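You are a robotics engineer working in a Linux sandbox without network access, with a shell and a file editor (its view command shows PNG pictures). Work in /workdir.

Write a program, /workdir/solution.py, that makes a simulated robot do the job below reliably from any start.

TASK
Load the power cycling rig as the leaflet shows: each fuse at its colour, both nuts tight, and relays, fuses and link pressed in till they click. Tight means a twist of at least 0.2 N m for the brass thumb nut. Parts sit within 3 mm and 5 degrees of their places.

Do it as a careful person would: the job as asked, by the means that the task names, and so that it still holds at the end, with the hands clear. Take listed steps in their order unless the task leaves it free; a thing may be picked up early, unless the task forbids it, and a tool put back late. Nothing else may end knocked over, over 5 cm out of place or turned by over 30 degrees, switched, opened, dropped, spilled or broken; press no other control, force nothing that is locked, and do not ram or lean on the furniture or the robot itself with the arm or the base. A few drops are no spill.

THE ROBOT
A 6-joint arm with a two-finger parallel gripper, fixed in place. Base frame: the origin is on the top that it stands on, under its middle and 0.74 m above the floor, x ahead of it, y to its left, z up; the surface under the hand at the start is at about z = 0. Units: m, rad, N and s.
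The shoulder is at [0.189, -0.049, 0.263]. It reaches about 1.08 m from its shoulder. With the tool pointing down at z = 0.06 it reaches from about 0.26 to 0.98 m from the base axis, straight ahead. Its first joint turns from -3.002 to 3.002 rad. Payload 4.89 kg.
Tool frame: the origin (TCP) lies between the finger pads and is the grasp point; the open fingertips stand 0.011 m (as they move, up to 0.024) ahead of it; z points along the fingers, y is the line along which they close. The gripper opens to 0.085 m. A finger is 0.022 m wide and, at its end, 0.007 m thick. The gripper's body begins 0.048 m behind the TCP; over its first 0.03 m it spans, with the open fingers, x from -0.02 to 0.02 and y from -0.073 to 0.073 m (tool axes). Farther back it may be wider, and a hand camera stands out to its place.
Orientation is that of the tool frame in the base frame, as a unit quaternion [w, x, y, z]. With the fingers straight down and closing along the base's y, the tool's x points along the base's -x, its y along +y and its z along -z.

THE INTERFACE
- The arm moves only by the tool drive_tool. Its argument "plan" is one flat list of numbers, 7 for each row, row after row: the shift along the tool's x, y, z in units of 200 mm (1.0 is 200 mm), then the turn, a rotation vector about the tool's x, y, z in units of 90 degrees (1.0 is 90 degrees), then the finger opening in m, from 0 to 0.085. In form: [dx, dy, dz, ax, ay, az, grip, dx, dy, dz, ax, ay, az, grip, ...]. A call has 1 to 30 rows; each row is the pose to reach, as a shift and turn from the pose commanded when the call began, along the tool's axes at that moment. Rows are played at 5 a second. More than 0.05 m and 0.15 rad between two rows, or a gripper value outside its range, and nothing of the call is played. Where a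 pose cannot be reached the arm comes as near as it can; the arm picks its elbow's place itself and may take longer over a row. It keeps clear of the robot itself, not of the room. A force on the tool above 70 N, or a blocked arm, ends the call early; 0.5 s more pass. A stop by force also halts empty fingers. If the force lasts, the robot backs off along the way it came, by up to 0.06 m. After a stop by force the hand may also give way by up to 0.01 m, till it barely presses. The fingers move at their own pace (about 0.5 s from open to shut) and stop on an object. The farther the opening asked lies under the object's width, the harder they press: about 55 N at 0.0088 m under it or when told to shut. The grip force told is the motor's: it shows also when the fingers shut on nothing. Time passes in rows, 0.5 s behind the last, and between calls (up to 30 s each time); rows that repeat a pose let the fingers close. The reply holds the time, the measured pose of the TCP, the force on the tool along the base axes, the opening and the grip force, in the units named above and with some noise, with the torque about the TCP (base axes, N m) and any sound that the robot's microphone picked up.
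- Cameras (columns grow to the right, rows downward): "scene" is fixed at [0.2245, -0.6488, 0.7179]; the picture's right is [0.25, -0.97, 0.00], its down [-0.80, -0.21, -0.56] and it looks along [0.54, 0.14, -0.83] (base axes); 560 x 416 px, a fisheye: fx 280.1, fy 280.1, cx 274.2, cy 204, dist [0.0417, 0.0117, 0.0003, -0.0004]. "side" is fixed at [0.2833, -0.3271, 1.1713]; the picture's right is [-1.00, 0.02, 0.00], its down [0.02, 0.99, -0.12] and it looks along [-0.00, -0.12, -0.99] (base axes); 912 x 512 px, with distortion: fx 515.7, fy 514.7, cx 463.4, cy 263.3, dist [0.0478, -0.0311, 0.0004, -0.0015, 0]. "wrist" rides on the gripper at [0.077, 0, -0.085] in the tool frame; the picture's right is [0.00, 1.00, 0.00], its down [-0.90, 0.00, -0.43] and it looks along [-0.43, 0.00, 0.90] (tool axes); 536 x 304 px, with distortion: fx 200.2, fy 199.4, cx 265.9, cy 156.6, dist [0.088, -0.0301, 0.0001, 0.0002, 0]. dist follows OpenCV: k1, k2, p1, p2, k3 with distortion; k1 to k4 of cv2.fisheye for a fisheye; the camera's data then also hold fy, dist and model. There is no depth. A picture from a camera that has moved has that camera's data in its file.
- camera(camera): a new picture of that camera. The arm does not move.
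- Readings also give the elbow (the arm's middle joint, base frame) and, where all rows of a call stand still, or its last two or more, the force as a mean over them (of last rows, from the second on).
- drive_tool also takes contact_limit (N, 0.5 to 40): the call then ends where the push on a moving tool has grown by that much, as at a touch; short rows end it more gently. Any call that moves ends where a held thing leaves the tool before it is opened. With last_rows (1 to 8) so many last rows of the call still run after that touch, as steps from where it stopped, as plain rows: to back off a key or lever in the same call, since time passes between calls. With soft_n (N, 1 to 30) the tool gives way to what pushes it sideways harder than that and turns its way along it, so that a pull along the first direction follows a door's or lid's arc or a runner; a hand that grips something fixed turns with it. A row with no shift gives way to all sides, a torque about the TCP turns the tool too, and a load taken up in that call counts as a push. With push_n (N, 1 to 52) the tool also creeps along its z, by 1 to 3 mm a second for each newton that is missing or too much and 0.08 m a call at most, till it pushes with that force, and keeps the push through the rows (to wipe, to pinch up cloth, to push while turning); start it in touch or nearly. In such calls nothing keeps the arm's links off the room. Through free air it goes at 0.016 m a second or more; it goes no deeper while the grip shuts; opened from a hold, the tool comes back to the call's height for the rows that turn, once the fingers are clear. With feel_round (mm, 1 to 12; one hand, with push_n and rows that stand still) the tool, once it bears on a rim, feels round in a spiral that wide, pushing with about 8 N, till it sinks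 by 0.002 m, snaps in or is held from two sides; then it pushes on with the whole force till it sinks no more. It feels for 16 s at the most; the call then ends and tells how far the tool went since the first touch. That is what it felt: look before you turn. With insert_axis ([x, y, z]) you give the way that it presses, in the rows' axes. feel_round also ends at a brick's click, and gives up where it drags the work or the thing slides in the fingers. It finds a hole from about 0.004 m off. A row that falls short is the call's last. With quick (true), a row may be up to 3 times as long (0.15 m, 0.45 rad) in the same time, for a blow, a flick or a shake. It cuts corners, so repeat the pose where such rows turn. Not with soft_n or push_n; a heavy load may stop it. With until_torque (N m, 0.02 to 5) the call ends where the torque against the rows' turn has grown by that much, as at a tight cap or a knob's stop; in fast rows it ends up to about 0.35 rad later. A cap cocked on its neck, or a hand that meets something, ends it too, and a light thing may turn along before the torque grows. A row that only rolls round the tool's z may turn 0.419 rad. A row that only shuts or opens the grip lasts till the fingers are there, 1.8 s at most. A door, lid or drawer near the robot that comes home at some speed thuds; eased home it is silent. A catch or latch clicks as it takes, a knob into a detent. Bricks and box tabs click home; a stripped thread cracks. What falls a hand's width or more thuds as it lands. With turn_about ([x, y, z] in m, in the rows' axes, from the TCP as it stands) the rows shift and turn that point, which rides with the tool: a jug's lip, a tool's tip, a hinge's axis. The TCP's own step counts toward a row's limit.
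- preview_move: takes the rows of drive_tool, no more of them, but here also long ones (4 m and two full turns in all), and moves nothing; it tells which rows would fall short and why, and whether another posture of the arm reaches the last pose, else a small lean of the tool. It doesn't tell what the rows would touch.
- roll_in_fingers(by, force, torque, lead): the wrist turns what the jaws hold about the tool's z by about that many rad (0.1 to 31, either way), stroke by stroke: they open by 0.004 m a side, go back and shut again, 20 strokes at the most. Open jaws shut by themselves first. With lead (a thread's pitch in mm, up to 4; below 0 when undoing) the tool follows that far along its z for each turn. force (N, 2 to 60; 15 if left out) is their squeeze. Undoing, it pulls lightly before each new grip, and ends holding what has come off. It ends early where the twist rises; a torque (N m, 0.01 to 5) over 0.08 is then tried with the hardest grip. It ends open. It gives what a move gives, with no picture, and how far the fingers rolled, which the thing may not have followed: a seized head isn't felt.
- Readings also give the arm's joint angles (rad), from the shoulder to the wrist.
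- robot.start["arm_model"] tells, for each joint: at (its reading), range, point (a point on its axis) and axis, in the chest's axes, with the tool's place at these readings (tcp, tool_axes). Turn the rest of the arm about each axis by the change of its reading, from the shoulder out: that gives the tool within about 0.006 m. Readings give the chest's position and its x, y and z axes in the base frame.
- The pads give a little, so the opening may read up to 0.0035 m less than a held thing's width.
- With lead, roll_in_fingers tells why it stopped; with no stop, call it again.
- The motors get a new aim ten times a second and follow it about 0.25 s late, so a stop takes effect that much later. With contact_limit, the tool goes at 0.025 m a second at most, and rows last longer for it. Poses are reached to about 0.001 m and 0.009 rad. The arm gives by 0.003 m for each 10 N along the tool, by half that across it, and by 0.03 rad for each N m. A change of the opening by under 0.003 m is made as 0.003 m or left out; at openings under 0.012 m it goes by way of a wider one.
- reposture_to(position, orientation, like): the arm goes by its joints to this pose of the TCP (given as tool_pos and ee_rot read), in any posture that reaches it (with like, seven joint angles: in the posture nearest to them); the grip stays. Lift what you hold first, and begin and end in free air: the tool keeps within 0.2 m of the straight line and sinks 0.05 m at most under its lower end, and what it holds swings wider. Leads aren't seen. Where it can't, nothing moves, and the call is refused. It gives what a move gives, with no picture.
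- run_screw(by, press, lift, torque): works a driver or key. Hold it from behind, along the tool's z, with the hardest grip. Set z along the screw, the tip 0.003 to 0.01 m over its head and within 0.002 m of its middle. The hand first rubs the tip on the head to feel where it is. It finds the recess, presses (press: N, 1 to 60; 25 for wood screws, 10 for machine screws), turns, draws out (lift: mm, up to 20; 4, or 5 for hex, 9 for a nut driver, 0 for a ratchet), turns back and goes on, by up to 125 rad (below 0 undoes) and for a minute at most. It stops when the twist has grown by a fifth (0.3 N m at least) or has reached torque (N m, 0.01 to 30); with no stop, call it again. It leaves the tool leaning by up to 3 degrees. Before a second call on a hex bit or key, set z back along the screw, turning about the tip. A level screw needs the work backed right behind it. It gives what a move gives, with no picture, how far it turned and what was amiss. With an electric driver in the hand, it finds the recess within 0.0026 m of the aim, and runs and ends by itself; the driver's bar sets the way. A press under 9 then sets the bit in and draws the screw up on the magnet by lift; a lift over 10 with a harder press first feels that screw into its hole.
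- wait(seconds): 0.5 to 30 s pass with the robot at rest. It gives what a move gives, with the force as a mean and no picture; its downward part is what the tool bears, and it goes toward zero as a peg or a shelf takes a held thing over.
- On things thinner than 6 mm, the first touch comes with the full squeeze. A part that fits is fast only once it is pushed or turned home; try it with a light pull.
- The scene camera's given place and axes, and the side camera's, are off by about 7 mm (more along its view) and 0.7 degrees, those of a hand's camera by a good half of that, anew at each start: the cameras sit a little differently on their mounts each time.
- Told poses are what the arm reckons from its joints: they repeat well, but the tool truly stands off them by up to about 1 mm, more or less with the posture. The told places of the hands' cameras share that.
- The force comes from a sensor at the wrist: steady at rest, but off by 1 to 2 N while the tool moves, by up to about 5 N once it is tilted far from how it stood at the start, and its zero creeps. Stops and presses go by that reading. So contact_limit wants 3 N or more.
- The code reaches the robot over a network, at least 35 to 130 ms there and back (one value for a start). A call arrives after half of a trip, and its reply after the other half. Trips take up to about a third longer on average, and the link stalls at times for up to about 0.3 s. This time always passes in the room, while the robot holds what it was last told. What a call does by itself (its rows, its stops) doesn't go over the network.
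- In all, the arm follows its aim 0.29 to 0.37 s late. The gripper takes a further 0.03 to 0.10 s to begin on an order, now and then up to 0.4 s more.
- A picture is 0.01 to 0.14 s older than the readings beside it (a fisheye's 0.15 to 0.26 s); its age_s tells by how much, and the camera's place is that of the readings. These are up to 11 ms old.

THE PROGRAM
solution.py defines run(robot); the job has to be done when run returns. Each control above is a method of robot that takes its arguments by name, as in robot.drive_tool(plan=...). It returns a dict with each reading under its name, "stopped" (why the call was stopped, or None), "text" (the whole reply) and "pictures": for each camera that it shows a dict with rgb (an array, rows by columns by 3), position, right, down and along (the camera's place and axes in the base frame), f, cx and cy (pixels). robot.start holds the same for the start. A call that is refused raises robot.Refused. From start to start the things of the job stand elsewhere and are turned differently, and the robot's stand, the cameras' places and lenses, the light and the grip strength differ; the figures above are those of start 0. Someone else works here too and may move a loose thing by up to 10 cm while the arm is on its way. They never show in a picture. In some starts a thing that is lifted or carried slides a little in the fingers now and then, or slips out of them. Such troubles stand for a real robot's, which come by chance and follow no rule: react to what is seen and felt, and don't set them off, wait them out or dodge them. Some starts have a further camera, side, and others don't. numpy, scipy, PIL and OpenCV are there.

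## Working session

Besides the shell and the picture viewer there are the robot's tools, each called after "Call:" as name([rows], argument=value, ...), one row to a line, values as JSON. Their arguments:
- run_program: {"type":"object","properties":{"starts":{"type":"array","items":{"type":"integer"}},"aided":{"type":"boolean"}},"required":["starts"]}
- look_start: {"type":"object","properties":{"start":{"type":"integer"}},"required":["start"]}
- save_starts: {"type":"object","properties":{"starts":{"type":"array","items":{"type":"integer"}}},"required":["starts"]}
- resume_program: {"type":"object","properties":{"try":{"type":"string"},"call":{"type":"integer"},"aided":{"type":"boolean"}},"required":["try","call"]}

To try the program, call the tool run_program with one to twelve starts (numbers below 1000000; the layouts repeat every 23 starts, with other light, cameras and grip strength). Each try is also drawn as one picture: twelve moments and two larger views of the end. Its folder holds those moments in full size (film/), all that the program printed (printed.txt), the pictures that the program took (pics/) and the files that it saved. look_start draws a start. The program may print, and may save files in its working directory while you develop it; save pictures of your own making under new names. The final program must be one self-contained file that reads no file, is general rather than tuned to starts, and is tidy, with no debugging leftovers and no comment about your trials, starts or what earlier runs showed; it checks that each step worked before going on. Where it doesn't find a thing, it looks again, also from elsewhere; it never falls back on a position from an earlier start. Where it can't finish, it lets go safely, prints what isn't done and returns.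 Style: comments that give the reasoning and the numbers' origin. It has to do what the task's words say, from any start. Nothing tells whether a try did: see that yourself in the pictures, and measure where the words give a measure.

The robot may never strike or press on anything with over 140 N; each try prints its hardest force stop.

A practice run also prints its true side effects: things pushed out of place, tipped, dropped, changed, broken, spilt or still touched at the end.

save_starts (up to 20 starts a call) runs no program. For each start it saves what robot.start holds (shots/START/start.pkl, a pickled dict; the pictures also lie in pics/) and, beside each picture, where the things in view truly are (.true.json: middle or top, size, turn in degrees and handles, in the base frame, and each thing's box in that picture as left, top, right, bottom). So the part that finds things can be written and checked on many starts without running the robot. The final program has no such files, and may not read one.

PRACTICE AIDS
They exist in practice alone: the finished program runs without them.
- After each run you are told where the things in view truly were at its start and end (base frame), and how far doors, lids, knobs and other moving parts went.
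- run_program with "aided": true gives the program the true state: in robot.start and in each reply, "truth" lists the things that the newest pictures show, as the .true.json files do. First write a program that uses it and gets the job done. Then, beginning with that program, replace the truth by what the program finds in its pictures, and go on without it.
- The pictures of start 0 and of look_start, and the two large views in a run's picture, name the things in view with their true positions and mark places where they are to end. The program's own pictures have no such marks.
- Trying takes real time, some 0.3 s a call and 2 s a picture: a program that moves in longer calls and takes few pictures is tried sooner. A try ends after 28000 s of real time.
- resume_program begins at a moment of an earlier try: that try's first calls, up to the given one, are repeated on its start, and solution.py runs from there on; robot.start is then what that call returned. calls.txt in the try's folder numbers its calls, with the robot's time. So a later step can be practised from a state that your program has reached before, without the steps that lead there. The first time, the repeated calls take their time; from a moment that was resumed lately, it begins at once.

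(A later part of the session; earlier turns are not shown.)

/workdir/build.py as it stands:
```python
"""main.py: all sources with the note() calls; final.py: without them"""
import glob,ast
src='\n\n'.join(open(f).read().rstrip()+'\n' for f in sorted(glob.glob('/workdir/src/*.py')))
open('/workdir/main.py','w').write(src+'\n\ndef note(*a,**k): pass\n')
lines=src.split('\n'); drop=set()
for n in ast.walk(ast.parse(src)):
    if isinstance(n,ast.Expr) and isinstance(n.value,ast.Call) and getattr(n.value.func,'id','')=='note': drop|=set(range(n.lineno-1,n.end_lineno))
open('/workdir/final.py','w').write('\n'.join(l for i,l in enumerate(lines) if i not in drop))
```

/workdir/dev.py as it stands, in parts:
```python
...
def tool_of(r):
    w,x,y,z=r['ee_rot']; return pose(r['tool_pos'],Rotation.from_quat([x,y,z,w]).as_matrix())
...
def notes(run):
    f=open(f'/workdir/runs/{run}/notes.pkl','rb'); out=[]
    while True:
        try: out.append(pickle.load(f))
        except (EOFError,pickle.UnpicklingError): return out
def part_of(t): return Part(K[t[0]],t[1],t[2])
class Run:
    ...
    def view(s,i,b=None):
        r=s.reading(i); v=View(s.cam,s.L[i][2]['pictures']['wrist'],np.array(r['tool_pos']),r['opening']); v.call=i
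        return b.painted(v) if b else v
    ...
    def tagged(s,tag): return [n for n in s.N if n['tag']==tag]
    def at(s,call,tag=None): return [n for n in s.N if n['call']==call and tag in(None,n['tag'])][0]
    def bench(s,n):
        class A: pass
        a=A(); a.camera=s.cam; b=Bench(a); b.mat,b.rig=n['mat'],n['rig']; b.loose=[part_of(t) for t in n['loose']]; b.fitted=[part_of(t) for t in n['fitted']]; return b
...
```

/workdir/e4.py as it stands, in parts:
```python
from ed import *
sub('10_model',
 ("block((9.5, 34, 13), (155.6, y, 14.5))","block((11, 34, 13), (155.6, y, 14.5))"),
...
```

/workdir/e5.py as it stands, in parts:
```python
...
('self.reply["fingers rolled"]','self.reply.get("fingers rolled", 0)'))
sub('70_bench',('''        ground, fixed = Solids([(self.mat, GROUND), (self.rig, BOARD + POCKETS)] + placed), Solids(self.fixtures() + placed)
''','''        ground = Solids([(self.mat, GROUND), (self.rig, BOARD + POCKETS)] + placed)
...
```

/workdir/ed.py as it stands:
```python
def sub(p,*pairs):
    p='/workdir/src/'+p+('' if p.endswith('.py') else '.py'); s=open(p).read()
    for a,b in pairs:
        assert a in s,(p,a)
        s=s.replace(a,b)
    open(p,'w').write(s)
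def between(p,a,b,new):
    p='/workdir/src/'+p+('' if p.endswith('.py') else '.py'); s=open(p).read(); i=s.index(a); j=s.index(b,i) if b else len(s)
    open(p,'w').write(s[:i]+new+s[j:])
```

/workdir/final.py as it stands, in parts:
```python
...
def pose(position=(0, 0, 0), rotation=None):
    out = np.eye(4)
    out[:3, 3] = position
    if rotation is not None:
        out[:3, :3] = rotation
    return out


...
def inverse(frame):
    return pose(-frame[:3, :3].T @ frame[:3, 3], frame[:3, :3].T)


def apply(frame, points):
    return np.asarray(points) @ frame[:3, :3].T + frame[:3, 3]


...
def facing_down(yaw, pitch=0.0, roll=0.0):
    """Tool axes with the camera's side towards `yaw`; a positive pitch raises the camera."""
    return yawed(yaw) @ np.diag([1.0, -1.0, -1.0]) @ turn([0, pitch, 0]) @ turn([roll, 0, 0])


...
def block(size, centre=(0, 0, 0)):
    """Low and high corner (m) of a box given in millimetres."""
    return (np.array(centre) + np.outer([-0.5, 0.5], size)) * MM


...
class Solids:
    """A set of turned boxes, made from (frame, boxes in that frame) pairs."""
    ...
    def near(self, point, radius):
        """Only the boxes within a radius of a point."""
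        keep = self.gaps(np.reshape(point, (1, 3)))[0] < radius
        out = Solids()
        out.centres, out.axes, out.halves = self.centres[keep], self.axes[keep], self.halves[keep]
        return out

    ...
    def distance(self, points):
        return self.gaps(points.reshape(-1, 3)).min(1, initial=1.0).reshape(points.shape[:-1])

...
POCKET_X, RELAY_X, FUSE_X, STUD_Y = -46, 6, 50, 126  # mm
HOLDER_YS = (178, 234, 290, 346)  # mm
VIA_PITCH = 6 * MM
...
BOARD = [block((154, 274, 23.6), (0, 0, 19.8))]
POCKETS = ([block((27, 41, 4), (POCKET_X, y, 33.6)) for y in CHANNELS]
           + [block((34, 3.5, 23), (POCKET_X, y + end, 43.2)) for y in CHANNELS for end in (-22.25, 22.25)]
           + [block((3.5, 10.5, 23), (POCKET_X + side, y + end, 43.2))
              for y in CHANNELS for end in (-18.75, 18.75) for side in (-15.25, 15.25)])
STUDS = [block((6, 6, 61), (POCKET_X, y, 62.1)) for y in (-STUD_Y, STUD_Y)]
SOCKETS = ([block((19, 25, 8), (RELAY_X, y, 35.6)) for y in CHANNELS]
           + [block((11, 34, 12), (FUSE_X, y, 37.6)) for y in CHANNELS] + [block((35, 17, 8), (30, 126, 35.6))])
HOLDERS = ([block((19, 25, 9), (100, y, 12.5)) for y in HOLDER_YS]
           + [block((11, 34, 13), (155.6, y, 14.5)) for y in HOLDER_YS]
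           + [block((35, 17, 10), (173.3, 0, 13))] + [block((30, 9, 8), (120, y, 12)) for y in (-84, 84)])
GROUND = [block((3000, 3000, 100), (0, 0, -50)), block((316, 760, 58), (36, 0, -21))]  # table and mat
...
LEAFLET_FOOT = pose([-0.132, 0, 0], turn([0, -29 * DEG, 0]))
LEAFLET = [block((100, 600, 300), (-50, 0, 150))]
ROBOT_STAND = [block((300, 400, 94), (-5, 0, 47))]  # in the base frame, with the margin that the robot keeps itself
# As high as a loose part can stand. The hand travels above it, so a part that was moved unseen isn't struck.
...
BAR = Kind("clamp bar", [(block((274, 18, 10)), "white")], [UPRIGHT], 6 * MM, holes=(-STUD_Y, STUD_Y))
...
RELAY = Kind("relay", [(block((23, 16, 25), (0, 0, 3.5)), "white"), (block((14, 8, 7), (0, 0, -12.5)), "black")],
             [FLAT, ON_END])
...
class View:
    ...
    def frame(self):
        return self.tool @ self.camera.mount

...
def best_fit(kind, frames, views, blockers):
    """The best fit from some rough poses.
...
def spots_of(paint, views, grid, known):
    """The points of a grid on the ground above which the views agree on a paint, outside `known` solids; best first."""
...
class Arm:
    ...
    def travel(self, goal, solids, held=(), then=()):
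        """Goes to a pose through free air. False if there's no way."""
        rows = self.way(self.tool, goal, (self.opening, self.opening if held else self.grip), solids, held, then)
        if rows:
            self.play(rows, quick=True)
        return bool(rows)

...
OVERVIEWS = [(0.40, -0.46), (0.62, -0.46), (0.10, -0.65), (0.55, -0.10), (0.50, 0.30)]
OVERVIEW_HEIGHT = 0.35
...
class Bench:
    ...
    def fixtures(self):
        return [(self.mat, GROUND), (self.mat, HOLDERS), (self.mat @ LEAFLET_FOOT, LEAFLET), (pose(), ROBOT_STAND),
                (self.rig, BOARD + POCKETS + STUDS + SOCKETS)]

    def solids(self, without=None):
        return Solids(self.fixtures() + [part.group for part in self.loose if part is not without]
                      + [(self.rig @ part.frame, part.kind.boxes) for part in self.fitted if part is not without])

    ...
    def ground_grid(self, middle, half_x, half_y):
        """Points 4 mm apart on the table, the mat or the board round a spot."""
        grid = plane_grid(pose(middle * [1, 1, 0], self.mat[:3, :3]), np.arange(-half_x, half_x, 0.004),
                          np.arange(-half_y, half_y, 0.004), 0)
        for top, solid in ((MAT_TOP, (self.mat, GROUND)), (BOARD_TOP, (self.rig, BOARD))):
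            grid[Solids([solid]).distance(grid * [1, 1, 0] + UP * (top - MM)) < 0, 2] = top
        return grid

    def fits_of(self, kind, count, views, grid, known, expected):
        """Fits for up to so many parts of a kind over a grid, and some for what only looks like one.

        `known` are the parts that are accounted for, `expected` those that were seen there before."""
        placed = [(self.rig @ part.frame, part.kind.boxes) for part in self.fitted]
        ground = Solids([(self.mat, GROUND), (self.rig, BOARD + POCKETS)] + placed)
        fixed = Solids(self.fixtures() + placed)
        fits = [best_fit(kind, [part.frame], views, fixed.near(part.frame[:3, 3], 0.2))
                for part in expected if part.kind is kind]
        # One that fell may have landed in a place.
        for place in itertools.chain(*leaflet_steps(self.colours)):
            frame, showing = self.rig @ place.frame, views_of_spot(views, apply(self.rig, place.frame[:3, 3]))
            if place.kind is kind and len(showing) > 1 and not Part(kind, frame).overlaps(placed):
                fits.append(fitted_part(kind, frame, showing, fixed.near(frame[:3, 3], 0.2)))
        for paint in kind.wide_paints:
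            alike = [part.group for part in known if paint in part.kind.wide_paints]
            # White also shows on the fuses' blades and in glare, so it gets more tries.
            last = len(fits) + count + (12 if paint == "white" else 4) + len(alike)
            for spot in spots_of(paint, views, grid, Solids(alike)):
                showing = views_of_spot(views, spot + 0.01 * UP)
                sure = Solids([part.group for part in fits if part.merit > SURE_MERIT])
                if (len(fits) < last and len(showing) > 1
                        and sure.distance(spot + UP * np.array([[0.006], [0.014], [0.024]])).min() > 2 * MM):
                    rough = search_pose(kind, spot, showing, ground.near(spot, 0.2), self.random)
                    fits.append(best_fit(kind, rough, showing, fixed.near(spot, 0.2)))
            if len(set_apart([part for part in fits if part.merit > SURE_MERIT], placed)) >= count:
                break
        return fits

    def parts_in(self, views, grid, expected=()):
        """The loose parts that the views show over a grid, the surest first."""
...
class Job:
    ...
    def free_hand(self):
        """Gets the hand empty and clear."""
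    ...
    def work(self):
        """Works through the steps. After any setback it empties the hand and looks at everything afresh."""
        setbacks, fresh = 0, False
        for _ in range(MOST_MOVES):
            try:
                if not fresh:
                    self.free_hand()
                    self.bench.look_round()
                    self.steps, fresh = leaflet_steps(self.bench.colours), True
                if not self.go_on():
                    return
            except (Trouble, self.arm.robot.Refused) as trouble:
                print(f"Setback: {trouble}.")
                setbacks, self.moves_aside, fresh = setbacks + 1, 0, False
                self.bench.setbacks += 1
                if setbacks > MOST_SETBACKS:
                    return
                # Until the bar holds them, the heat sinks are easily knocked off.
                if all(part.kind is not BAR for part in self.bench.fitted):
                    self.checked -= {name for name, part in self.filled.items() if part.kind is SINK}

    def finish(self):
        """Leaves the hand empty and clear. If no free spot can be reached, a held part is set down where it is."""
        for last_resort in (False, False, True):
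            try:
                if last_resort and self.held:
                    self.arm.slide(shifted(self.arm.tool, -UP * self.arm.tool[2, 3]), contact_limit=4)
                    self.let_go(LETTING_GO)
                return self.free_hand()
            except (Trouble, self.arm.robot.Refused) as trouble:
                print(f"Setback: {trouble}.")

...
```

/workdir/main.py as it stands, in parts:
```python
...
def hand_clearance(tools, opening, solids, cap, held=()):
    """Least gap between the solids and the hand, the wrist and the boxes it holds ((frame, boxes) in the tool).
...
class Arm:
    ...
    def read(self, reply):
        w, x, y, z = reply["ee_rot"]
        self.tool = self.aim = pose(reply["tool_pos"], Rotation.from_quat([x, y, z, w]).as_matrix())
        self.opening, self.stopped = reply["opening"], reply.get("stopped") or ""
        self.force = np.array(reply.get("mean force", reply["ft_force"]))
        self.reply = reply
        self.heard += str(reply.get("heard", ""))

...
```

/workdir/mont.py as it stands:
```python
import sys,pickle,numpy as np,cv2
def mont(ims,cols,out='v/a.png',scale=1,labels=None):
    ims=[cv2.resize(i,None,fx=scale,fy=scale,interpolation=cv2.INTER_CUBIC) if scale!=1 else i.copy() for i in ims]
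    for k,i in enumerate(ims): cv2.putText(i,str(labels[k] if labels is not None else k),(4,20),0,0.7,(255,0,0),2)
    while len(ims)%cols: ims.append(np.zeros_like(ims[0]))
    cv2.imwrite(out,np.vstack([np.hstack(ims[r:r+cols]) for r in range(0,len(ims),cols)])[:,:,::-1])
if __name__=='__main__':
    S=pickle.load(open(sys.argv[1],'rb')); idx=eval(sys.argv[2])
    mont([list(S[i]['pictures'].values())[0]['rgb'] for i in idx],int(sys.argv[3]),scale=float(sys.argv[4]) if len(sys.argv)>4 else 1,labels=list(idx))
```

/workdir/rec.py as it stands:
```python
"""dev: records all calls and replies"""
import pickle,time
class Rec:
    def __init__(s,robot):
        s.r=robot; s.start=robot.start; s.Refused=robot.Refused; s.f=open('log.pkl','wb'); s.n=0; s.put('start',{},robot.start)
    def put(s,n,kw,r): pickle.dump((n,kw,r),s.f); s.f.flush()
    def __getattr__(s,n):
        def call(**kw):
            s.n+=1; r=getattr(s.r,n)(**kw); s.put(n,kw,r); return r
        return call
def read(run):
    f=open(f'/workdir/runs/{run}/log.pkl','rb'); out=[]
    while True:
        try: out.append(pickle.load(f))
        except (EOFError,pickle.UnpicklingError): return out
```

```bash
cd /workdir; export OMP_NUM_THREADS=1 OPENBLAS_NUM_THREADS=1; cat > e6.py <<'EOF'
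from ed import *
sub('10_model',('HOLDER_YS = (178, 234, 290, 346)','HOLDER_YS = (178, 235, 292, 349)'),('(155.6, y, 14.5)','(156, y, 14.5)'),
('(173.3, 0, 13))] + [block((30, 9, 8), (120, y, 12)) for y in (-84, 84)])','(173, 0, 13))] + [block((30, 9, 8), (120, y, 12)) for y in (-84.5, 84.5)])'),
('''ROBOT_STAND = [''','''PEGBOARD = [block((100, 3000, 2000), (-570, 0, 1000))]  # the bench's back wall
# No part gets into or behind the leaflet, nor far back beside it; but its pictures and edges pass for parts there.
OUT_OF_BOUNDS = [block((400, 600, 1000), (-332, 0, 0)), block((1000, 3000, 1000), (-750, 0, 0))]
ROBOT_STAND = ['''))
sub('70_bench',('''        return [(self.mat, GROUND), (self.mat, HOLDERS), (self.mat @ LEAFLET_FOOT, LEAFLET), (pose(), ROBOT_STAND),
                (self.rig, BOARD + POCKETS + STUDS + SOCKETS)]''','''        return [(self.mat, GROUND), (self.mat, HOLDERS), (self.mat @ LEAFLET_FOOT, LEAFLET), (self.mat, PEGBOARD),
                (pose(), ROBOT_STAND), (self.rig, BOARD + POCKETS + STUDS + SOCKETS)]'''),
('''        fixed = Solids(self.fixtures() + placed)
''','''        fixed, out_of_bounds = Solids(self.fixtures() + placed), Solids([(self.mat, OUT_OF_BOUNDS)])
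'''),
('spots_of(paint, views, grid, Solids(alike))','spots_of(paint, views, grid, Solids(alike + out_of_bounds.groups))'),
('''                    fits.append(best_fit(kind, rough, showing, fixed.near(spot, 0.2)))
''','''                    found = best_fit(kind, rough, showing, fixed.near(spot, 0.2))
                    if out_of_bounds.distance(found.frame[:3, 3]) > 0:
                        fits.append(found)
'''))
sub('80_job',('''                return self.free_hand()
''','''                self.free_hand()
                if self.bench.mat is not None:
                    self.arm.travel(pose([*OVERVIEWS[0], OVERVIEW_HEIGHT], facing_down(np.pi)), self.bench.solids())
                return
'''))
EOF
python3 e6.py && python3 build.py && diff good_024.py final.py; time python3 t17.py
```

```text
242c242
< HOLDER_YS = (178, 234, 290, 346)  # mm
---
> HOLDER_YS = (178, 235, 292, 349)  # mm
256,257c256,257
<            + [block((11, 34, 13), (155.6, y, 14.5)) for y in HOLDER_YS]
<            + [block((35, 17, 10), (173.3, 0, 13))] + [block((30, 9, 8), (120, y, 12)) for y in (-84, 84)])
---
>            + [block((11, 34, 13), (156, y, 14.5)) for y in HOLDER_YS]
>            + [block((35, 17, 10), (173, 0, 13))] + [block((30, 9, 8), (120, y, 12)) for y in (-84.5, 84.5)])
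261a262,264
> PEGBOARD = [block((100, 3000, 2000), (-570, 0, 1000))]  # the bench's back wall
> # No part gets into or behind the leaflet, nor far back beside it; but its pictures and edges pass for parts there.
> OUT_OF_BOUNDS = [block((400, 600, 1000), (-332, 0, 0)), block((1000, 3000, 1000), (-750, 0, 0))]
1349,1350c1352,1353
<         return [(self.mat, GROUND), (self.mat, HOLDERS), (self.mat @ LEAFLET_FOOT, LEAFLET), (pose(), ROBOT_STAND),
<                 (self.rig, BOARD + POCKETS + STUDS + SOCKETS)]
---
>         return [(self.mat, GROUND), (self.mat, HOLDERS), (self.mat @ LEAFLET_FOOT, LEAFLET), (self.mat, PEGBOARD),
>                 (pose(), ROBOT_STAND), (self.rig, BOARD + POCKETS + STUDS + SOCKETS)]
1374c1377
<         fixed = Solids(self.fixtures() + placed)
---
>         fixed, out_of_bounds = Solids(self.fixtures() + placed), Solids([(self.mat, OUT_OF_BOUNDS)])
1386c1389
<             for spot in spots_of(paint, views, grid, Solids(alike)):
---
>             for spot in spots_of(paint, views, grid, Solids(alike + out_of_bounds.groups)):
1392c1395,1397
<                     fits.append(best_fit(kind, rough, showing, fixed.near(spot, 0.2)))
---
>                     found = best_fit(kind, rough, showing, fixed.near(spot, 0.2))
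>                     if out_of_bounds.distance(found.frame[:3, 3]) > 0:
>                         fits.append(found)
1911c1916,1919
<                 return self.free_hand()
---
>                 self.free_hand()
>                 if self.bench.mat is not None:
>                     self.arm.travel(pose([*OVERVIEWS[0], OVERVIEW_HEIGHT], facing_down(np.pi)), self.bench.solids())
>                 return
0 n=20 66s min 0.92
5 n=20 69s min 0.79 | heat sink d3.4 a1 m0.92
13 n=20 63s min 0.78 | heat sink d7.2 a4 m0.78
15 n=20 73s min 0.90 | heat sink d3.0 a5 m0.99 | relay d2.7 a4 m0.96
23 n=20 79s min 0.77 | heat sink d2.0 a66 m0.77
24 n=20 74s min 0.97
25 n=20 69s min 0.74
26 n=20 79s min 0.96
27 n=20 76s min 0.87
28 n=20 72s min 0.83 | module d3.1 a0 m0.98
29 n=20 65s min 0.95
30 n=20 65s min 0.86
31 n=20 76s min 0.85 | heat sink d0.9 a9 m0.89
32 n=20 72s min 0.93 | clamp bar d4.8 a2 m1.18
34 n=20 69s min 0.85
Still running in the background as job /tmp/bash_jobs.1000/b98fcaeb0449 (pid 19610).
```

```bash
cd /workdir; export OMP_NUM_THREADS=1 OPENBLAS_NUM_THREADS=1; cat > t68.py <<'EOF'
from dev import *
for run in sorted(glob.glob('runs/023_*')+glob.glob('runs/027_*')):
    run=os.path.basename(run); L=rec.read(run); mat=notes(run)[0]['mat']
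    T=np.array([tool_of(r) for n,kw,r in L[5:] if n=='drive_tool']); c=hand_clearance(T,0.085,Solids([(mat,PEGBOARD)]),0.5)
    print(run,c.min().round(3),end='; ',flush=True)
EOF
python3 t68.py; cat /tmp/bash_jobs.1000/b98fcaeb0449/stdout | tail -4
```

```text
023_start59 0.169; 023_start60 0.162; 023_start61 0.175; 023_start62 0.173; 023_start63 0.13; 023_start64 0.175; 023_start65 0.162; 023_start66 0.163; 023_start69 0.17; 023_start70 0.139; 023_start71 0.171; 023_start74 0.158; 027_start103 0.171; 027_start97 0.165; 31 n=20 76s min 0.85 | heat sink d0.9 a9 m0.89
32 n=20 72s min 0.93 | clamp bar d4.8 a2 m1.18
34 n=20 69s min 0.85
33 n=20 89s min 0.92
```

```bash
cd /workdir; export OMP_NUM_THREADS=1 OPENBLAS_NUM_THREADS=1; cat > t69.py <<'EOF'
from dev import *
R=Run('027_start97')
n=R.tagged('survey')[0]; b=R.bench(n); b.colours=['orange','yellow','red','green']; b.loose=[]
V=[R.view(c,b) for _,c in n['keep']]
P=b.parts_in(V,b.ground_grid(apply(b.mat,[0.07,0,0]),0.2,0.52))
print(len(P),[(p.kind.name,apply(inverse(b.mat),p.frame[:3,3]).round(2).tolist()[:2],round(float(p.merit),2)) for p in P if p.kind in (RELAY,BAR)])
for c in (59,354):
    n=R.at(c,'close'); b=R.bench(n); b.colours=['orange','yellow','red','green']; part=part_of(n['keep'][0]); V=[R.view(c,b) for _,c in n['keep'][1]]
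    for seed in range(3):
        b.random=np.random.default_rng(seed)
        P=b.parts_in(V,b.ground_grid(part.frame[:3,3],0.05,0.05),[part])
        print(c,[(p.kind.name,apply(inverse(b.mat),p.frame[:3,3]).round(2).tolist()[:2],round(float(p.merit),2)) for p in P])
EOF
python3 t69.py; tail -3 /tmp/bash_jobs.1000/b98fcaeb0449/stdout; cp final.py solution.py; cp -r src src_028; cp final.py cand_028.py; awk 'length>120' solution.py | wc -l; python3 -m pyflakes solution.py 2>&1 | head
```

```text
20 [('clamp bar', [0.12, 0.0], 1.01), ('relay', [0.06, 0.17], 0.88), ('relay', [0.05, 0.27], 0.88), ('relay', [0.1, 0.29], 0.77), ('relay', [0.04, 0.39], 0.66)]
59 [('module', [0.03, -0.18], 1.01), ('heat sink', [0.09, -0.23], 0.94), ('heat sink', [0.02, -0.25], 0.87)]
59 [('module', [0.03, -0.18], 1.0), ('heat sink', [0.09, -0.23], 0.94), ('heat sink', [0.02, -0.25], 0.88)]
59 [('module', [0.03, -0.18], 1.0), ('heat sink', [0.09, -0.23], 0.94), ('heat sink', [0.02, -0.25], 0.88)]
354 [('heat sink', [0.16, -0.2], 0.94), ('heat sink', [0.09, -0.23], 0.93)]
354 [('heat sink', [0.16, -0.2], 0.94), ('heat sink', [0.09, -0.24], 0.7)]
354 [('heat sink', [0.16, -0.2], 0.94), ('heat sink', [0.09, -0.23], 0.92)]
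33 n=20 89s min 0.92
35 n=20 104s min 0.72
37 n=20 106s min 0.76 | heat sink d10.6 a3 m0.76 | heat sink d7.6 a2 m0.84
0
python3.13: No module named pyflakes
```

Call:
run_program(starts=[115,117,118,119,120,121,125,129,130,132,133,137])

```text
start 115: the program ran to its end; ended at 1535 s after 967 calls; force stops 0; side effects: none; picture: runs/028_start115/film.png
truly, at the start (base frame, m): test module middle [0.255, -0.777, 0.015], turned -100.0 degrees; heat sink middle [0.269, -0.682, 0.019], turned 45.0 degrees; test module middle [0.317, -0.624, 0.015], turned 83.0 degrees; heat sink middle [0.308, -0.762, 0.019], turned 80.0 degrees; test module middle [0.451, -0.59, 0.013], turned 46.0 degrees; heat sink middle [0.45, -0.727, 0.017], turned 171.0 degrees; test module middle [0.365, -0.757, 0.015], turned 109.0 degrees; heat sink middle [0.444, -0.642, 0.018], turned -174.0 degrees; clamp bar middle [0.364, -0.44, 0.021], turned 90.0 degrees; plug-in relay middle [0.295, -0.276, 0.016], turned -165.0 degrees; orange fuse middle [0.38, -0.107, 0.013], turned 176.0 degrees; plug-in relay middle [0.267, -0.187, 0.016], turned -45.0 degrees; yellow fuse middle [0.429, -0.245, 0.013], turned -54.0 degrees; plug-in relay middle [0.278, -0.147, 0.016], turned -82.0 degrees; red fuse middle [0.367, -0.05, 0.01], turned -161.0 degrees; plug-in relay middle [0.316, -0.08, 0.016], turned -141.0 degrees
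truly, at the end (base frame, m): test module middle [0.2, -0.356, 0.043], turned -90.0 degrees; heat sink middle [0.2, -0.467, 0.061], turned 90.0 degrees; test module middle [0.199, -0.523, 0.043], turned 90.0 degrees; heat sink middle [0.2, -0.355, 0.061], turned 90.0 degrees; test module middle [0.2, -0.411, 0.043], turned -90.0 degrees; heat sink middle [0.199, -0.412, 0.061], turned 90.0 degrees; test module middle [0.199, -0.468, 0.043], turned 90.0 degrees; heat sink middle [0.199, -0.523, 0.061], turned -90.0 degrees; clamp bar middle [0.199, -0.439, 0.077], turned 90.0 degrees; plug-in relay middle [0.252, -0.355, 0.05], turned -90.0 degrees; orange fuse middle [0.295, -0.523, 0.05], turned -90.0 degrees; plug-in relay middle [0.251, -0.523, 0.05], turned -90.0 degrees; yellow fuse middle [0.295, -0.468, 0.05], turned -90.0 degrees; plug-in relay middle [0.252, -0.411, 0.05], turned -91.0 degrees; red fuse middle [0.296, -0.411, 0.05], turned -90.0 degrees; plug-in relay middle [0.251, -0.468, 0.05], turned -90.0 degrees
Setback: the heat sink isn't where it was.
The rig is loaded.

start 117: the program ran to its end; ended at 1810 s after 1135 calls; force stops 0; side effects: none; picture: runs/028_start117/film.png
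truly, at the start (base frame, m): test module middle [0.449, -0.682, 0.012], turned 88.0 degrees; heat sink middle [0.435, -0.74, 0.019], turned -94.0 degrees; test module middle [0.419, -0.446, 0.015], turned 180.0 degrees; heat sink middle [0.257, -0.743, 0.019], turned 19.0 degrees; test module middle [0.356, -0.809, 0.015], turned 76.0 degrees; heat sink middle [0.274, -0.822, 0.019], turned -87.0 degrees; test module middle [0.318, -0.728, 0.015], turned -162.0 degrees; heat sink middle [0.434, -0.861, 0.019], turned -175.0 degrees; clamp bar middle [0.364, -0.49, 0.021], turned 90.0 degrees; plug-in relay middle [0.345, -0.312, 0.026], turned 90.0 degrees; orange fuse middle [0.402, -0.198, 0.026], turned 90.0 degrees; plug-in relay middle [0.289, -0.239, 0.016], turned 176.0 degrees; yellow fuse middle [0.406, -0.359, 0.013], turned -163.0 degrees; plug-in relay middle [0.289, -0.172, 0.016], turned -178.0 degrees; red fuse middle [0.402, -0.141, 0.026], turned 90.0 degrees; plug-in relay middle [0.264, -0.139, 0.016], turned -86.0 degrees
truly, at the end (base frame, m): test module middle [0.199, -0.406, 0.043], turned 90.0 degrees; heat sink middle [0.199, -0.573, 0.061], turned -90.0 degrees; test module middle [0.199, -0.462, 0.043], turned -90.0 degrees; heat sink middle [0.199, -0.462, 0.061], turned 90.0 degrees; test module middle [0.199, -0.518, 0.043], turned 90.0 degrees; heat sink middle [0.199, -0.517, 0.061], turned -90.0 degrees; test module middle [0.199, -0.573, 0.043], turned -90.0 degrees; heat sink middle [0.2, -0.406, 0.06], turned -90.0 degrees; clamp bar middle [0.198, -0.49, 0.077], turned 90.0 degrees; plug-in relay middle [0.251, -0.573, 0.05], turned 90.0 degrees; orange fuse middle [0.295, -0.574, 0.05], turned 89.0 degrees; plug-in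 relay middle [0.251, -0.406, 0.05], turned -91.0 degrees; yellow fuse middle [0.295, -0.518, 0.051], turned -91.0 degrees; plug-in relay middle [0.251, -0.462, 0.05], turned -90.0 degrees; red fuse middle [0.295, -0.462, 0.05], turned -90.0 degrees; plug-in relay middle [0.251, -0.518, 0.05], turned -89.0 degrees
Setback: channel 4's heat sink doesn't go in.
Setback: the link doesn't go in.
The rig is loaded.

start 118: the program ran to its end; ended at 1495 s after 883 calls; force stops 0; side effects: none; picture: runs/028_start118/film.png
truly, at the start (base frame, m): test module middle [0.503, -0.778, 0.012], turned -165.0 degrees; heat sink middle [0.284, -0.797, 0.019], turned -72.0 degrees; test module middle [0.314, -0.7, 0.015], turned -74.0 degrees; heat sink middle [0.4, -0.838, 0.019], turned -105.0 degrees; test module middle [0.332, -0.806, 0.015], turned -88.0 degrees; heat sink middle [0.313, -0.869, 0.019], turned 51.0 degrees; test module middle [0.474, -0.545, 0.015], turned 33.0 degrees; heat sink middle [0.437, -0.774, 0.019], turned 70.0 degrees; clamp bar middle [0.414, -0.49, 0.021], turned 90.0 degrees; plug-in relay middle [0.351, -0.302, 0.016], turned 37.0 degrees; orange fuse middle [0.475, -0.223, 0.013], turned 113.0 degrees; plug-in relay middle [0.411, -0.279, 0.016], turned 114.0 degrees; yellow fuse middle [0.452, -0.312, 0.026], turned 90.0 degrees; plug-in relay middle [0.363, -0.229, 0.016], turned -35.0 degrees; red fuse middle [0.484, -0.176, 0.013], turned -35.0 degrees; plug-in relay middle [0.422, -0.139, 0.016], turned 32.0 degrees
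truly, at the end (base frame, m): test module middle [0.25, -0.406, 0.043], turned 90.0 degrees; heat sink middle [0.249, -0.462, 0.061], turned -90.0 degrees; test module middle [0.249, -0.573, 0.043], turned -90.0 degrees; heat sink middle [0.25, -0.406, 0.061], turned -90.0 degrees; test module middle [0.249, -0.461, 0.043], turned -90.0 degrees; heat sink middle [0.249, -0.518, 0.061], turned 90.0 degrees; test module middle [0.249, -0.517, 0.043], turned -91.0 degrees; heat sink middle [0.248, -0.573, 0.061], turned -90.0 degrees; clamp bar middle [0.248, -0.489, 0.077], turned -90.0 degrees; plug-in relay middle [0.301, -0.518, 0.05], turned -90.0 degrees; orange fuse middle [0.345, -0.574, 0.05], turned -91.0 degrees; plug-in relay middle [0.301, -0.461, 0.05], turned -91.0 degrees; yellow fuse middle [0.345, -0.517, 0.05], turned 89.0 degrees; plug-in relay middle [0.301, -0.574, 0.05], turned -90.0 degrees; red fuse middle [0.345, -0.462, 0.05], turned -91.0 degrees; plug-in relay middle [0.301, -0.406, 0.05], turned -89.0 degrees
The rig is loaded.

start 119: the program ran to its end; ended at 1380 s after 860 calls; force stops 0; side effects: none; picture: runs/028_start119/film.png
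truly, at the start (base frame, m): test module middle [0.333, -0.672, 0.015], turned 171.0 degrees; heat sink middle [0.468, -0.541, 0.019], turned 147.0 degrees; test module middle [0.429, -0.698, 0.015], turned -4.0 degrees; heat sink middle [0.476, -0.434, 0.019], turned 19.0 degrees; test module middle [0.296, -0.75, 0.015], turned 148.0 degrees; heat sink middle [0.324, -0.602, 0.019], turned 172.0 degrees; test module middle [0.487, -0.727, 0.015], turned 103.0 degrees; heat sink middle [0.411, -0.566, 0.019], turned 96.0 degrees; clamp bar middle [0.414, -0.39, 0.021], turned 90.0 degrees; plug-in relay middle [0.327, -0.196, 0.016], turned -107.0 degrees; orange fuse middle [0.501, -0.072, 0.009], turned 28.0 degrees; plug-in relay middle [0.362, -0.15, 0.016], turned -79.0 degrees; yellow fuse middle [0.418, -0.192, 0.013], turned 27.0 degrees; plug-in relay middle [0.365, -0.084, 0.016], turned 110.0 degrees; red fuse middle [0.452, -0.041, 0.026], turned 90.0 degrees; plug-in relay middle [0.311, -0.018, 0.016], turned 95.0 degrees
truly, at the end (base frame, m): test module middle [0.249, -0.362, 0.043], turned 89.0 degrees; heat sink middle [0.249, -0.474, 0.061], turned 90.0 degrees; test module middle [0.249, -0.474, 0.043], turned -90.0 degrees; heat sink middle [0.249, -0.306, 0.061], turned 90.0 degrees; test module middle [0.249, -0.306, 0.043], turned -90.0 degrees; heat sink middle [0.249, -0.362, 0.061], turned -90.0 degrees; test module middle [0.249, -0.418, 0.043], turned 90.0 degrees; heat sink middle [0.249, -0.418, 0.061], turned 90.0 degrees; clamp bar middle [0.248, -0.389, 0.076], turned 90.0 degrees; plug-in relay middle [0.301, -0.305, 0.05], turned -91.0 degrees; orange fuse middle [0.345, -0.473, 0.05], turned -90.0 degrees; plug-in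 relay middle [0.301, -0.361, 0.05], turned -90.0 degrees; yellow fuse middle [0.345, -0.417, 0.05], turned -90.0 degrees; plug-in relay middle [0.301, -0.417, 0.05], turned -90.0 degrees; red fuse middle [0.345, -0.362, 0.05], turned -90.0 degrees; plug-in relay middle [0.301, -0.473, 0.05], turned -90.0 degrees
The rig is loaded.

start 120: the program ran to its end; ended at 1769 s after 1152 calls; force stops 0; side effects: none; picture: runs/028_start120/film.png
truly, at the start (base frame, m): test module middle [0.344, -0.879, 0.015], turned -66.0 degrees; heat sink middle [0.367, -0.792, 0.019], turned -114.0 degrees; test module middle [0.376, -0.725, 0.015], turned -88.0 degrees; heat sink middle [0.432, -0.775, 0.019], turned 180.0 degrees; test module middle [0.478, -0.861, 0.015], turned -126.0 degrees; heat sink middle [0.509, -0.741, 0.019], turned 63.0 degrees; test module middle [0.549, -0.918, 0.013], turned 167.0 degrees; heat sink middle [0.426, -0.926, 0.018], turned -97.0 degrees; clamp bar middle [0.464, -0.54, 0.021], turned 90.0 degrees; plug-in relay middle [0.407, -0.372, 0.016], turned -118.0 degrees; orange fuse middle [0.531, -0.222, 0.012], turned 73.0 degrees; plug-in relay middle [0.395, -0.275, 0.016], turned -121.0 degrees; yellow fuse middle [0.525, -0.355, 0.012], turned -2.0 degrees; plug-in relay middle [0.445, -0.248, 0.026], turned 90.0 degrees; red fuse middle [0.527, -0.157, 0.012], turned 134.0 degrees; plug-in relay middle [0.381, -0.147, 0.012], turned 118.0 degrees
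truly, at the end (base frame, m): test module middle [0.299, -0.568, 0.043], turned -90.0 degrees; heat sink middle [0.299, -0.624, 0.061], turned -90.0 degrees; test module middle [0.298, -0.624, 0.043], turned -91.0 degrees; heat sink middle [0.299, -0.512, 0.061], turned 90.0 degrees; test module middle [0.299, -0.511, 0.043], turned -90.0 degrees; heat sink middle [0.299, -0.568, 0.061], turned 90.0 degrees; test module middle [0.299, -0.456, 0.043], turned -90.0 degrees; heat sink middle [0.299, -0.456, 0.06], turned 89.0 degrees; clamp bar middle [0.298, -0.54, 0.076], turned -90.0 degrees; plug-in relay middle [0.351, -0.456, 0.05], turned -90.0 degrees; orange fuse middle [0.395, -0.624, 0.05], turned -90.0 degrees; plug-in relay middle [0.351, -0.512, 0.05], turned -90.0 degrees; yellow fuse middle [0.395, -0.568, 0.05], turned -90.0 degrees; plug-in relay middle [0.351, -0.624, 0.05], turned -90.0 degrees; red fuse middle [0.395, -0.512, 0.05], turned -90.0 degrees; plug-in relay middle [0.351, -0.568, 0.05], turned -90.0 degrees
Setback: the module isn't where it was.
Setback: there is no part in the fingers.
Setback: no part was found for channel 4's module.
The rig is loaded.

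start 121: the program ran to its end; ended at 1431 s after 916 calls; force stops 0; side effects: none; picture: runs/028_start121/film.png
truly, at the start (base frame, m): test module middle [0.476, -0.751, 0.015], turned -104.0 degrees; heat sink middle [0.385, -0.768, 0.019], turned 81.0 degrees; test module middle [0.312, -0.793, 0.015], turned -101.0 degrees; heat sink middle [0.32, -0.737, 0.019], turned 35.0 degrees; test module middle [0.38, -0.889, 0.015], turned 62.0 degrees; heat sink middle [0.323, -0.896, 0.019], turned 93.0 degrees; test module middle [0.463, -0.924, 0.014], turned 33.0 degrees; heat sink middle [0.484, -0.671, 0.019], turned 4.0 degrees; clamp bar middle [0.414, -0.54, 0.021], turned 90.0 degrees; plug-in relay middle [0.333, -0.337, 0.016], turned 39.0 degrees; orange fuse middle [0.452, -0.248, 0.026], turned 90.0 degrees; plug-in relay middle [0.381, -0.274, 0.016], turned -104.0 degrees; yellow fuse middle [0.422, -0.365, 0.013], turned -8.0 degrees; plug-in relay middle [0.342, -0.251, 0.016], turned -135.0 degrees; red fuse middle [0.434, -0.148, 0.008], turned -155.0 degrees; plug-in relay middle [0.371, -0.195, 0.016], turned 172.0 degrees
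truly, at the end (base frame, m): test module middle [0.249, -0.624, 0.043], turned 90.0 degrees; heat sink middle [0.249, -0.568, 0.061], turned 90.0 degrees; test module middle [0.249, -0.567, 0.043], turned -90.0 degrees; heat sink middle [0.248, -0.624, 0.061], turned 90.0 degrees; test module middle [0.249, -0.512, 0.043], turned -90.0 degrees; heat sink middle [0.249, -0.456, 0.061], turned 89.0 degrees; test module middle [0.249, -0.455, 0.043], turned -90.0 degrees; heat sink middle [0.249, -0.512, 0.061], turned 89.0 degrees; clamp bar middle [0.249, -0.54, 0.076], turned 90.0 degrees; plug-in relay middle [0.301, -0.624, 0.05], turned -90.0 degrees; orange fuse middle [0.345, -0.624, 0.05], turned 90.0 degrees; plug-in relay middle [0.301, -0.567, 0.05], turned -89.0 degrees; yellow fuse middle [0.345, -0.568, 0.05], turned -90.0 degrees; plug-in relay middle [0.301, -0.456, 0.05], turned -91.0 degrees; red fuse middle [0.345, -0.512, 0.05], turned -90.0 degrees; plug-in relay middle [0.301, -0.512, 0.05], turned -91.0 degrees
The rig is loaded.

start 125: the program ran to its end; ended at 1536 s after 923 calls; force stops 0; side effects: none; picture: runs/028_start125/film.png
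truly, at the start (base frame, m): test module middle [0.186, -0.901, 0.015], turned 126.0 degrees; heat sink middle [0.326, -0.714, 0.019], turned 66.0 degrees; test module middle [0.397, -0.748, 0.013], turned -147.0 degrees; heat sink middle [0.271, -0.732, 0.019], turned 14.0 degrees; test module middle [0.183, -0.754, 0.015], turned -180.0 degrees; heat sink middle [0.273, -0.8, 0.019], turned -45.0 degrees; test module middle [0.398, -0.933, 0.011], turned -174.0 degrees; heat sink middle [0.388, -0.848, 0.019], turned -55.0 degrees; clamp bar middle [0.314, -0.54, 0.021], turned 90.0 degrees; plug-in relay middle [0.295, -0.362, 0.026], turned 90.0 degrees; orange fuse middle [0.332, -0.217, 0.013], turned 112.0 degrees; plug-in relay middle [0.254, -0.341, 0.016], turned 165.0 degrees; yellow fuse middle [0.381, -0.396, 0.013], turned 154.0 degrees; plug-in relay middle [0.218, -0.275, 0.016], turned -86.0 degrees; red fuse middle [0.313, -0.156, 0.011], turned -132.0 degrees; plug-in relay middle [0.23, -0.182, 0.016], turned -156.0 degrees
truly, at the end (base frame, m): test module middle [0.149, -0.511, 0.043], turned 90.0 degrees; heat sink middle [0.149, -0.568, 0.061], turned -90.0 degrees; test module middle [0.149, -0.567, 0.043], turned 90.0 degrees; heat sink middle [0.149, -0.624, 0.061], turned -90.0 degrees; test module middle [0.149, -0.623, 0.043], turned -90.0 degrees; heat sink middle [0.149, -0.511, 0.061], turned 90.0 degrees; test module middle [0.15, -0.455, 0.043], turned 90.0 degrees; heat sink middle [0.15, -0.455, 0.061], turned 89.0 degrees; clamp bar middle [0.149, -0.539, 0.077], turned 90.0 degrees; plug-in relay middle [0.201, -0.624, 0.05], turned 89.0 degrees; orange fuse middle [0.245, -0.624, 0.05], turned -91.0 degrees; plug-in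 relay middle [0.201, -0.567, 0.05], turned -91.0 degrees; yellow fuse middle [0.245, -0.568, 0.05], turned -90.0 degrees; plug-in relay middle [0.201, -0.511, 0.05], turned -90.0 degrees; red fuse middle [0.246, -0.512, 0.051], turned -90.0 degrees; green fuse middle [0.246, -0.456, 0.05], turned 90.0 degrees
The rig is loaded.

start 129: the program ran to its end; ended at 1829 s after 1167 calls; force stops 0; side effects: none; picture: runs/028_start129/film.png
truly, at the start (base frame, m): test module middle [0.473, -0.85, 0.015], turned -1.0 degrees; heat sink middle [0.432, -0.718, 0.019], turned 180.0 degrees; test module middle [0.551, -0.677, 0.011], turned 90.0 degrees; heat sink middle [0.468, -0.91, 0.019], turned 70.0 degrees; test module middle [0.36, -0.806, 0.015], turned -166.0 degrees; heat sink middle [0.343, -0.741, 0.019], turned 57.0 degrees; test module middle [0.538, -0.846, 0.015], turned -107.0 degrees; heat sink middle [0.341, -0.915, 0.019], turned -168.0 degrees; clamp bar middle [0.464, -0.54, 0.021], turned 90.0 degrees; plug-in relay middle [0.445, -0.362, 0.026], turned 90.0 degrees; orange fuse middle [0.481, -0.253, 0.012], turned 177.0 degrees; plug-in relay middle [0.445, -0.305, 0.026], turned 90.0 degrees; yellow fuse middle [0.479, -0.386, 0.012], turned 139.0 degrees; plug-in relay middle [0.396, -0.242, 0.016], turned 101.0 degrees; red fuse middle [0.48, -0.151, 0.009], turned -43.0 degrees; plug-in relay middle [0.418, -0.144, 0.008], turned -81.0 degrees
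truly, at the end (base frame, m): test module middle [0.299, -0.511, 0.043], turned 90.0 degrees; heat sink middle [0.298, -0.567, 0.06], turned 90.0 degrees; test module middle [0.298, -0.568, 0.043], turned -90.0 degrees; heat sink middle [0.299, -0.456, 0.06], turned -90.0 degrees; test module middle [0.299, -0.624, 0.043], turned -91.0 degrees; heat sink middle [0.299, -0.624, 0.06], turned 90.0 degrees; test module middle [0.299, -0.456, 0.043], turned -91.0 degrees; heat sink middle [0.299, -0.511, 0.06], turned 90.0 degrees; clamp bar middle [0.298, -0.54, 0.076], turned -90.0 degrees; plug-in relay middle [0.351, -0.623, 0.05], turned 90.0 degrees; orange fuse middle [0.395, -0.624, 0.05], turned -91.0 degrees; plug-in relay middle [0.351, -0.567, 0.05], turned 90.0 degrees; yellow fuse middle [0.395, -0.567, 0.05], turned -90.0 degrees; plug-in relay middle [0.351, -0.511, 0.05], turned -89.0 degrees; red fuse middle [0.395, -0.512, 0.05], turned -89.0 degrees; plug-in relay middle [0.351, -0.455, 0.05], turned -90.0 degrees
Setback: there is no part in the fingers.
Setback: channel 3's relay doesn't go in.
Setback: there is no part in the fingers.
The rig is loaded.

start 130: the program ran to its end; ended at 1570 s after 1012 calls; force stops 1, the hardest at 70 N; side effects: none; picture: runs/028_start130/film.png
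truly, at the start (base frame, m): test module middle [0.193, -0.815, 0.015], turned 139.0 degrees; heat sink middle [0.367, -0.375, 0.019], turned 64.0 degrees; test module middle [0.296, -0.777, 0.015], turned -42.0 degrees; heat sink middle [0.213, -0.665, 0.019], turned 74.0 degrees; test module middle [0.198, -0.715, 0.015], turned 2.0 degrees; heat sink middle [0.365, -0.54, 0.019], turned 27.0 degrees; test module middle [0.402, -0.783, 0.012], turned -71.0 degrees; heat sink middle [0.278, -0.865, 0.019], turned -67.0 degrees; clamp bar middle [0.314, -0.49, 0.021], turned 90.0 degrees; plug-in relay middle [0.22, -0.311, 0.016], turned -39.0 degrees; orange fuse middle [0.377, -0.196, 0.013], turned -97.0 degrees; plug-in relay middle [0.255, -0.262, 0.016], turned -109.0 degrees; yellow fuse middle [0.352, -0.312, 0.026], turned 90.0 degrees; plug-in relay middle [0.253, -0.209, 0.016], turned -177.0 degrees; red fuse middle [0.351, -0.103, 0.008], turned -179.0 degrees; plug-in relay middle [0.226, -0.099, 0.012], turned -85.0 degrees
truly, at the end (base frame, m): test module middle [0.149, -0.573, 0.043], turned -90.0 degrees; heat sink middle [0.149, -0.573, 0.061], turned -90.0 degrees; test module middle [0.149, -0.517, 0.043], turned 90.0 degrees; heat sink middle [0.149, -0.517, 0.061], turned 90.0 degrees; test module middle [0.15, -0.405, 0.043], turned 90.0 degrees; heat sink middle [0.149, -0.461, 0.061], turned 90.0 degrees; test module middle [0.149, -0.461, 0.043], turned -91.0 degrees; heat sink middle [0.149, -0.405, 0.06], turned -90.0 degrees; clamp bar middle [0.149, -0.488, 0.077], turned 90.0 degrees; plug-in relay middle [0.201, -0.573, 0.05], turned -90.0 degrees; orange fuse middle [0.245, -0.574, 0.05], turned -91.0 degrees; plug-in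 relay middle [0.202, -0.405, 0.05], turned -90.0 degrees; yellow fuse middle [0.245, -0.518, 0.05], turned 90.0 degrees; plug-in relay middle [0.201, -0.461, 0.05], turned -91.0 degrees; red fuse middle [0.245, -0.462, 0.05], turned -90.0 degrees; plug-in relay middle [0.201, -0.517, 0.05], turned -91.0 degrees
Setback: the hand met something.
The rig is loaded.

start 132: the program ran to its end; ended at 1732 s after 1200 calls; force stops 0; side effects: none; picture: runs/028_start132/film.png
truly, at the start (base frame, m): test module middle [0.341, -0.761, 0.015], turned 93.0 degrees; heat sink middle [0.266, -0.711, 0.019], turned 9.0 degrees; test module middle [0.342, -0.671, 0.015], turned 93.0 degrees; heat sink middle [0.233, -0.797, 0.019], turned 29.0 degrees; test module middle [0.245, -0.865, 0.015], turned -14.0 degrees; heat sink middle [0.29, -0.771, 0.019], turned 105.0 degrees; test module middle [0.452, -0.792, 0.012], turned 24.0 degrees; heat sink middle [0.332, -0.839, 0.019], turned 180.0 degrees; clamp bar middle [0.364, -0.49, 0.021], turned 90.0 degrees; plug-in relay middle [0.345, -0.312, 0.026], turned 90.0 degrees; orange fuse middle [0.402, -0.198, 0.026], turned 90.0 degrees; plug-in relay middle [0.267, -0.243, 0.016], turned 91.0 degrees; yellow fuse middle [0.427, -0.355, 0.013], turned 53.0 degrees; plug-in relay middle [0.296, -0.196, 0.016], turned -42.0 degrees; red fuse middle [0.371, -0.141, 0.013], turned 12.0 degrees; plug-in relay middle [0.263, -0.13, 0.016], turned 148.0 degrees
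truly, at the end (base frame, m): test module middle [0.199, -0.462, 0.043], turned 89.0 degrees; heat sink middle [0.199, -0.461, 0.061], turned 90.0 degrees; test module middle [0.199, -0.517, 0.043], turned 90.0 degrees; heat sink middle [0.199, -0.574, 0.061], turned -91.0 degrees; test module middle [0.199, -0.573, 0.043], turned 90.0 degrees; heat sink middle [0.199, -0.518, 0.061], turned 90.0 degrees; test module middle [0.199, -0.406, 0.043], turned -90.0 degrees; heat sink middle [0.199, -0.406, 0.06], turned 90.0 degrees; clamp bar middle [0.199, -0.489, 0.077], turned 90.0 degrees; plug-in relay middle [0.251, -0.573, 0.05], turned -90.0 degrees; orange fuse middle [0.295, -0.573, 0.05], turned 90.0 degrees; plug-in relay middle [0.251, -0.517, 0.05], turned -90.0 degrees; yellow fuse middle [0.295, -0.517, 0.05], turned -91.0 degrees; plug-in relay middle [0.251, -0.462, 0.05], turned -90.0 degrees; red fuse middle [0.295, -0.462, 0.05], turned -91.0 degrees; plug-in relay middle [0.251, -0.406, 0.05], turned -90.0 degrees
Setback: the link doesn't go in.
Setback: the link doesn't go in.
Setback: the link doesn't go in.
The rig is loaded.

start 133: the program ran to its end; ended at 1453 s after 837 calls; force stops 0; side effects: none; picture: runs/028_start133/film.png
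truly, at the start (base frame, m): test module middle [0.264, -0.787, 0.015], turned 65.0 degrees; heat sink middle [0.357, -0.811, 0.019], turned -74.0 degrees; test module middle [0.448, -0.79, 0.012], turned 94.0 degrees; heat sink middle [0.304, -0.711, 0.019], turned 65.0 degrees; test module middle [0.28, -0.644, 0.015], turned 89.0 degrees; heat sink middle [0.421, -0.48, 0.019], turned 158.0 degrees; test module middle [0.418, -0.74, 0.015], turned -17.0 degrees; heat sink middle [0.417, -0.601, 0.019], turned -124.0 degrees; clamp bar middle [0.364, -0.44, 0.021], turned 90.0 degrees; plug-in relay middle [0.345, -0.262, 0.026], turned 90.0 degrees; orange fuse middle [0.452, -0.18, 0.009], turned -42.0 degrees; plug-in relay middle [0.295, -0.226, 0.016], turned -98.0 degrees; yellow fuse middle [0.425, -0.273, 0.013], turned -86.0 degrees; plug-in relay middle [0.276, -0.138, 0.016], turned -2.0 degrees; red fuse middle [0.426, -0.12, 0.013], turned -103.0 degrees; plug-in relay middle [0.334, -0.048, 0.008], turned 89.0 degrees
truly, at the end (base frame, m): test module middle [0.199, -0.411, 0.043], turned -90.0 degrees; heat sink middle [0.199, -0.523, 0.061], turned -90.0 degrees; test module middle [0.199, -0.355, 0.043], turned -90.0 degrees; heat sink middle [0.199, -0.411, 0.061], turned 90.0 degrees; test module middle [0.199, -0.467, 0.043], turned 90.0 degrees; heat sink middle [0.2, -0.355, 0.06], turned 90.0 degrees; test module middle [0.199, -0.523, 0.043], turned -90.0 degrees; heat sink middle [0.199, -0.467, 0.061], turned 90.0 degrees; clamp bar middle [0.199, -0.438, 0.077], turned 90.0 degrees; plug-in relay middle [0.251, -0.523, 0.05], turned -90.0 degrees; orange fuse middle [0.295, -0.523, 0.05], turned -91.0 degrees; plug-in relay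 middle [0.252, -0.355, 0.05], turned -90.0 degrees; yellow fuse middle [0.295, -0.468, 0.05], turned -90.0 degrees; plug-in relay middle [0.251, -0.467, 0.05], turned -90.0 degrees; red fuse middle [0.296, -0.412, 0.05], turned -90.0 degrees; plug-in relay middle [0.252, -0.411, 0.05], turned -91.0 degrees
The rig is loaded.

start 137: the program ran to its end; ended at 1419 s after 903 calls; force stops 0; side effects: none; picture: runs/028_start137/film.png
truly, at the start (base frame, m): test module middle [0.452, -0.718, 0.015], turned -180.0 degrees; heat sink middle [0.506, -0.774, 0.015], turned 94.0 degrees; test module middle [0.288, -0.731, 0.015], turned -107.0 degrees; heat sink middle [0.305, -0.9, 0.019], turned 173.0 degrees; test module middle [0.498, -0.873, 0.013], turned 127.0 degrees; heat sink middle [0.328, -0.836, 0.019], turned -118.0 degrees; test module middle [0.396, -0.874, 0.015], turned -131.0 degrees; heat sink middle [0.448, -0.775, 0.019], turned 102.0 degrees; clamp bar middle [0.414, -0.54, 0.021], turned 90.0 degrees; plug-in relay middle [0.369, -0.363, 0.016], turned 175.0 degrees; orange fuse middle [0.474, -0.271, 0.013], turned 75.0 degrees; plug-in relay middle [0.369, -0.321, 0.016], turned 100.0 degrees; yellow fuse middle [0.469, -0.404, 0.013], turned -124.0 degrees; plug-in relay middle [0.344, -0.233, 0.016], turned -13.0 degrees; red fuse middle [0.476, -0.17, 0.013], turned 79.0 degrees; plug-in relay middle [0.315, -0.163, 0.016], turned -108.0 degrees
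truly, at the end (base frame, m): test module middle [0.249, -0.624, 0.043], turned -91.0 degrees; heat sink middle [0.249, -0.456, 0.061], turned -90.0 degrees; test module middle [0.249, -0.568, 0.043], turned -89.0 degrees; heat sink middle [0.25, -0.512, 0.061], turned -90.0 degrees; test module middle [0.25, -0.456, 0.043], turned -90.0 degrees; heat sink middle [0.25, -0.568, 0.061], turned 90.0 degrees; test module middle [0.25, -0.512, 0.043], turned 89.0 degrees; heat sink middle [0.249, -0.624, 0.061], turned 89.0 degrees; clamp bar middle [0.249, -0.539, 0.076], turned 90.0 degrees; plug-in relay middle [0.301, -0.512, 0.05], turned -91.0 degrees; orange fuse middle [0.345, -0.624, 0.05], turned -90.0 degrees; plug-in relay middle [0.301, -0.568, 0.05], turned -90.0 degrees; yellow fuse middle [0.345, -0.568, 0.05], turned -90.0 degrees; plug-in relay middle [0.301, -0.624, 0.05], turned -90.0 degrees; red fuse middle [0.345, -0.512, 0.05], turned -90.0 degrees; plug-in relay middle [0.302, -0.455, 0.05], turned -90.0 degrees
Setback: the module isn't where it was.
The rig is loaded.
```

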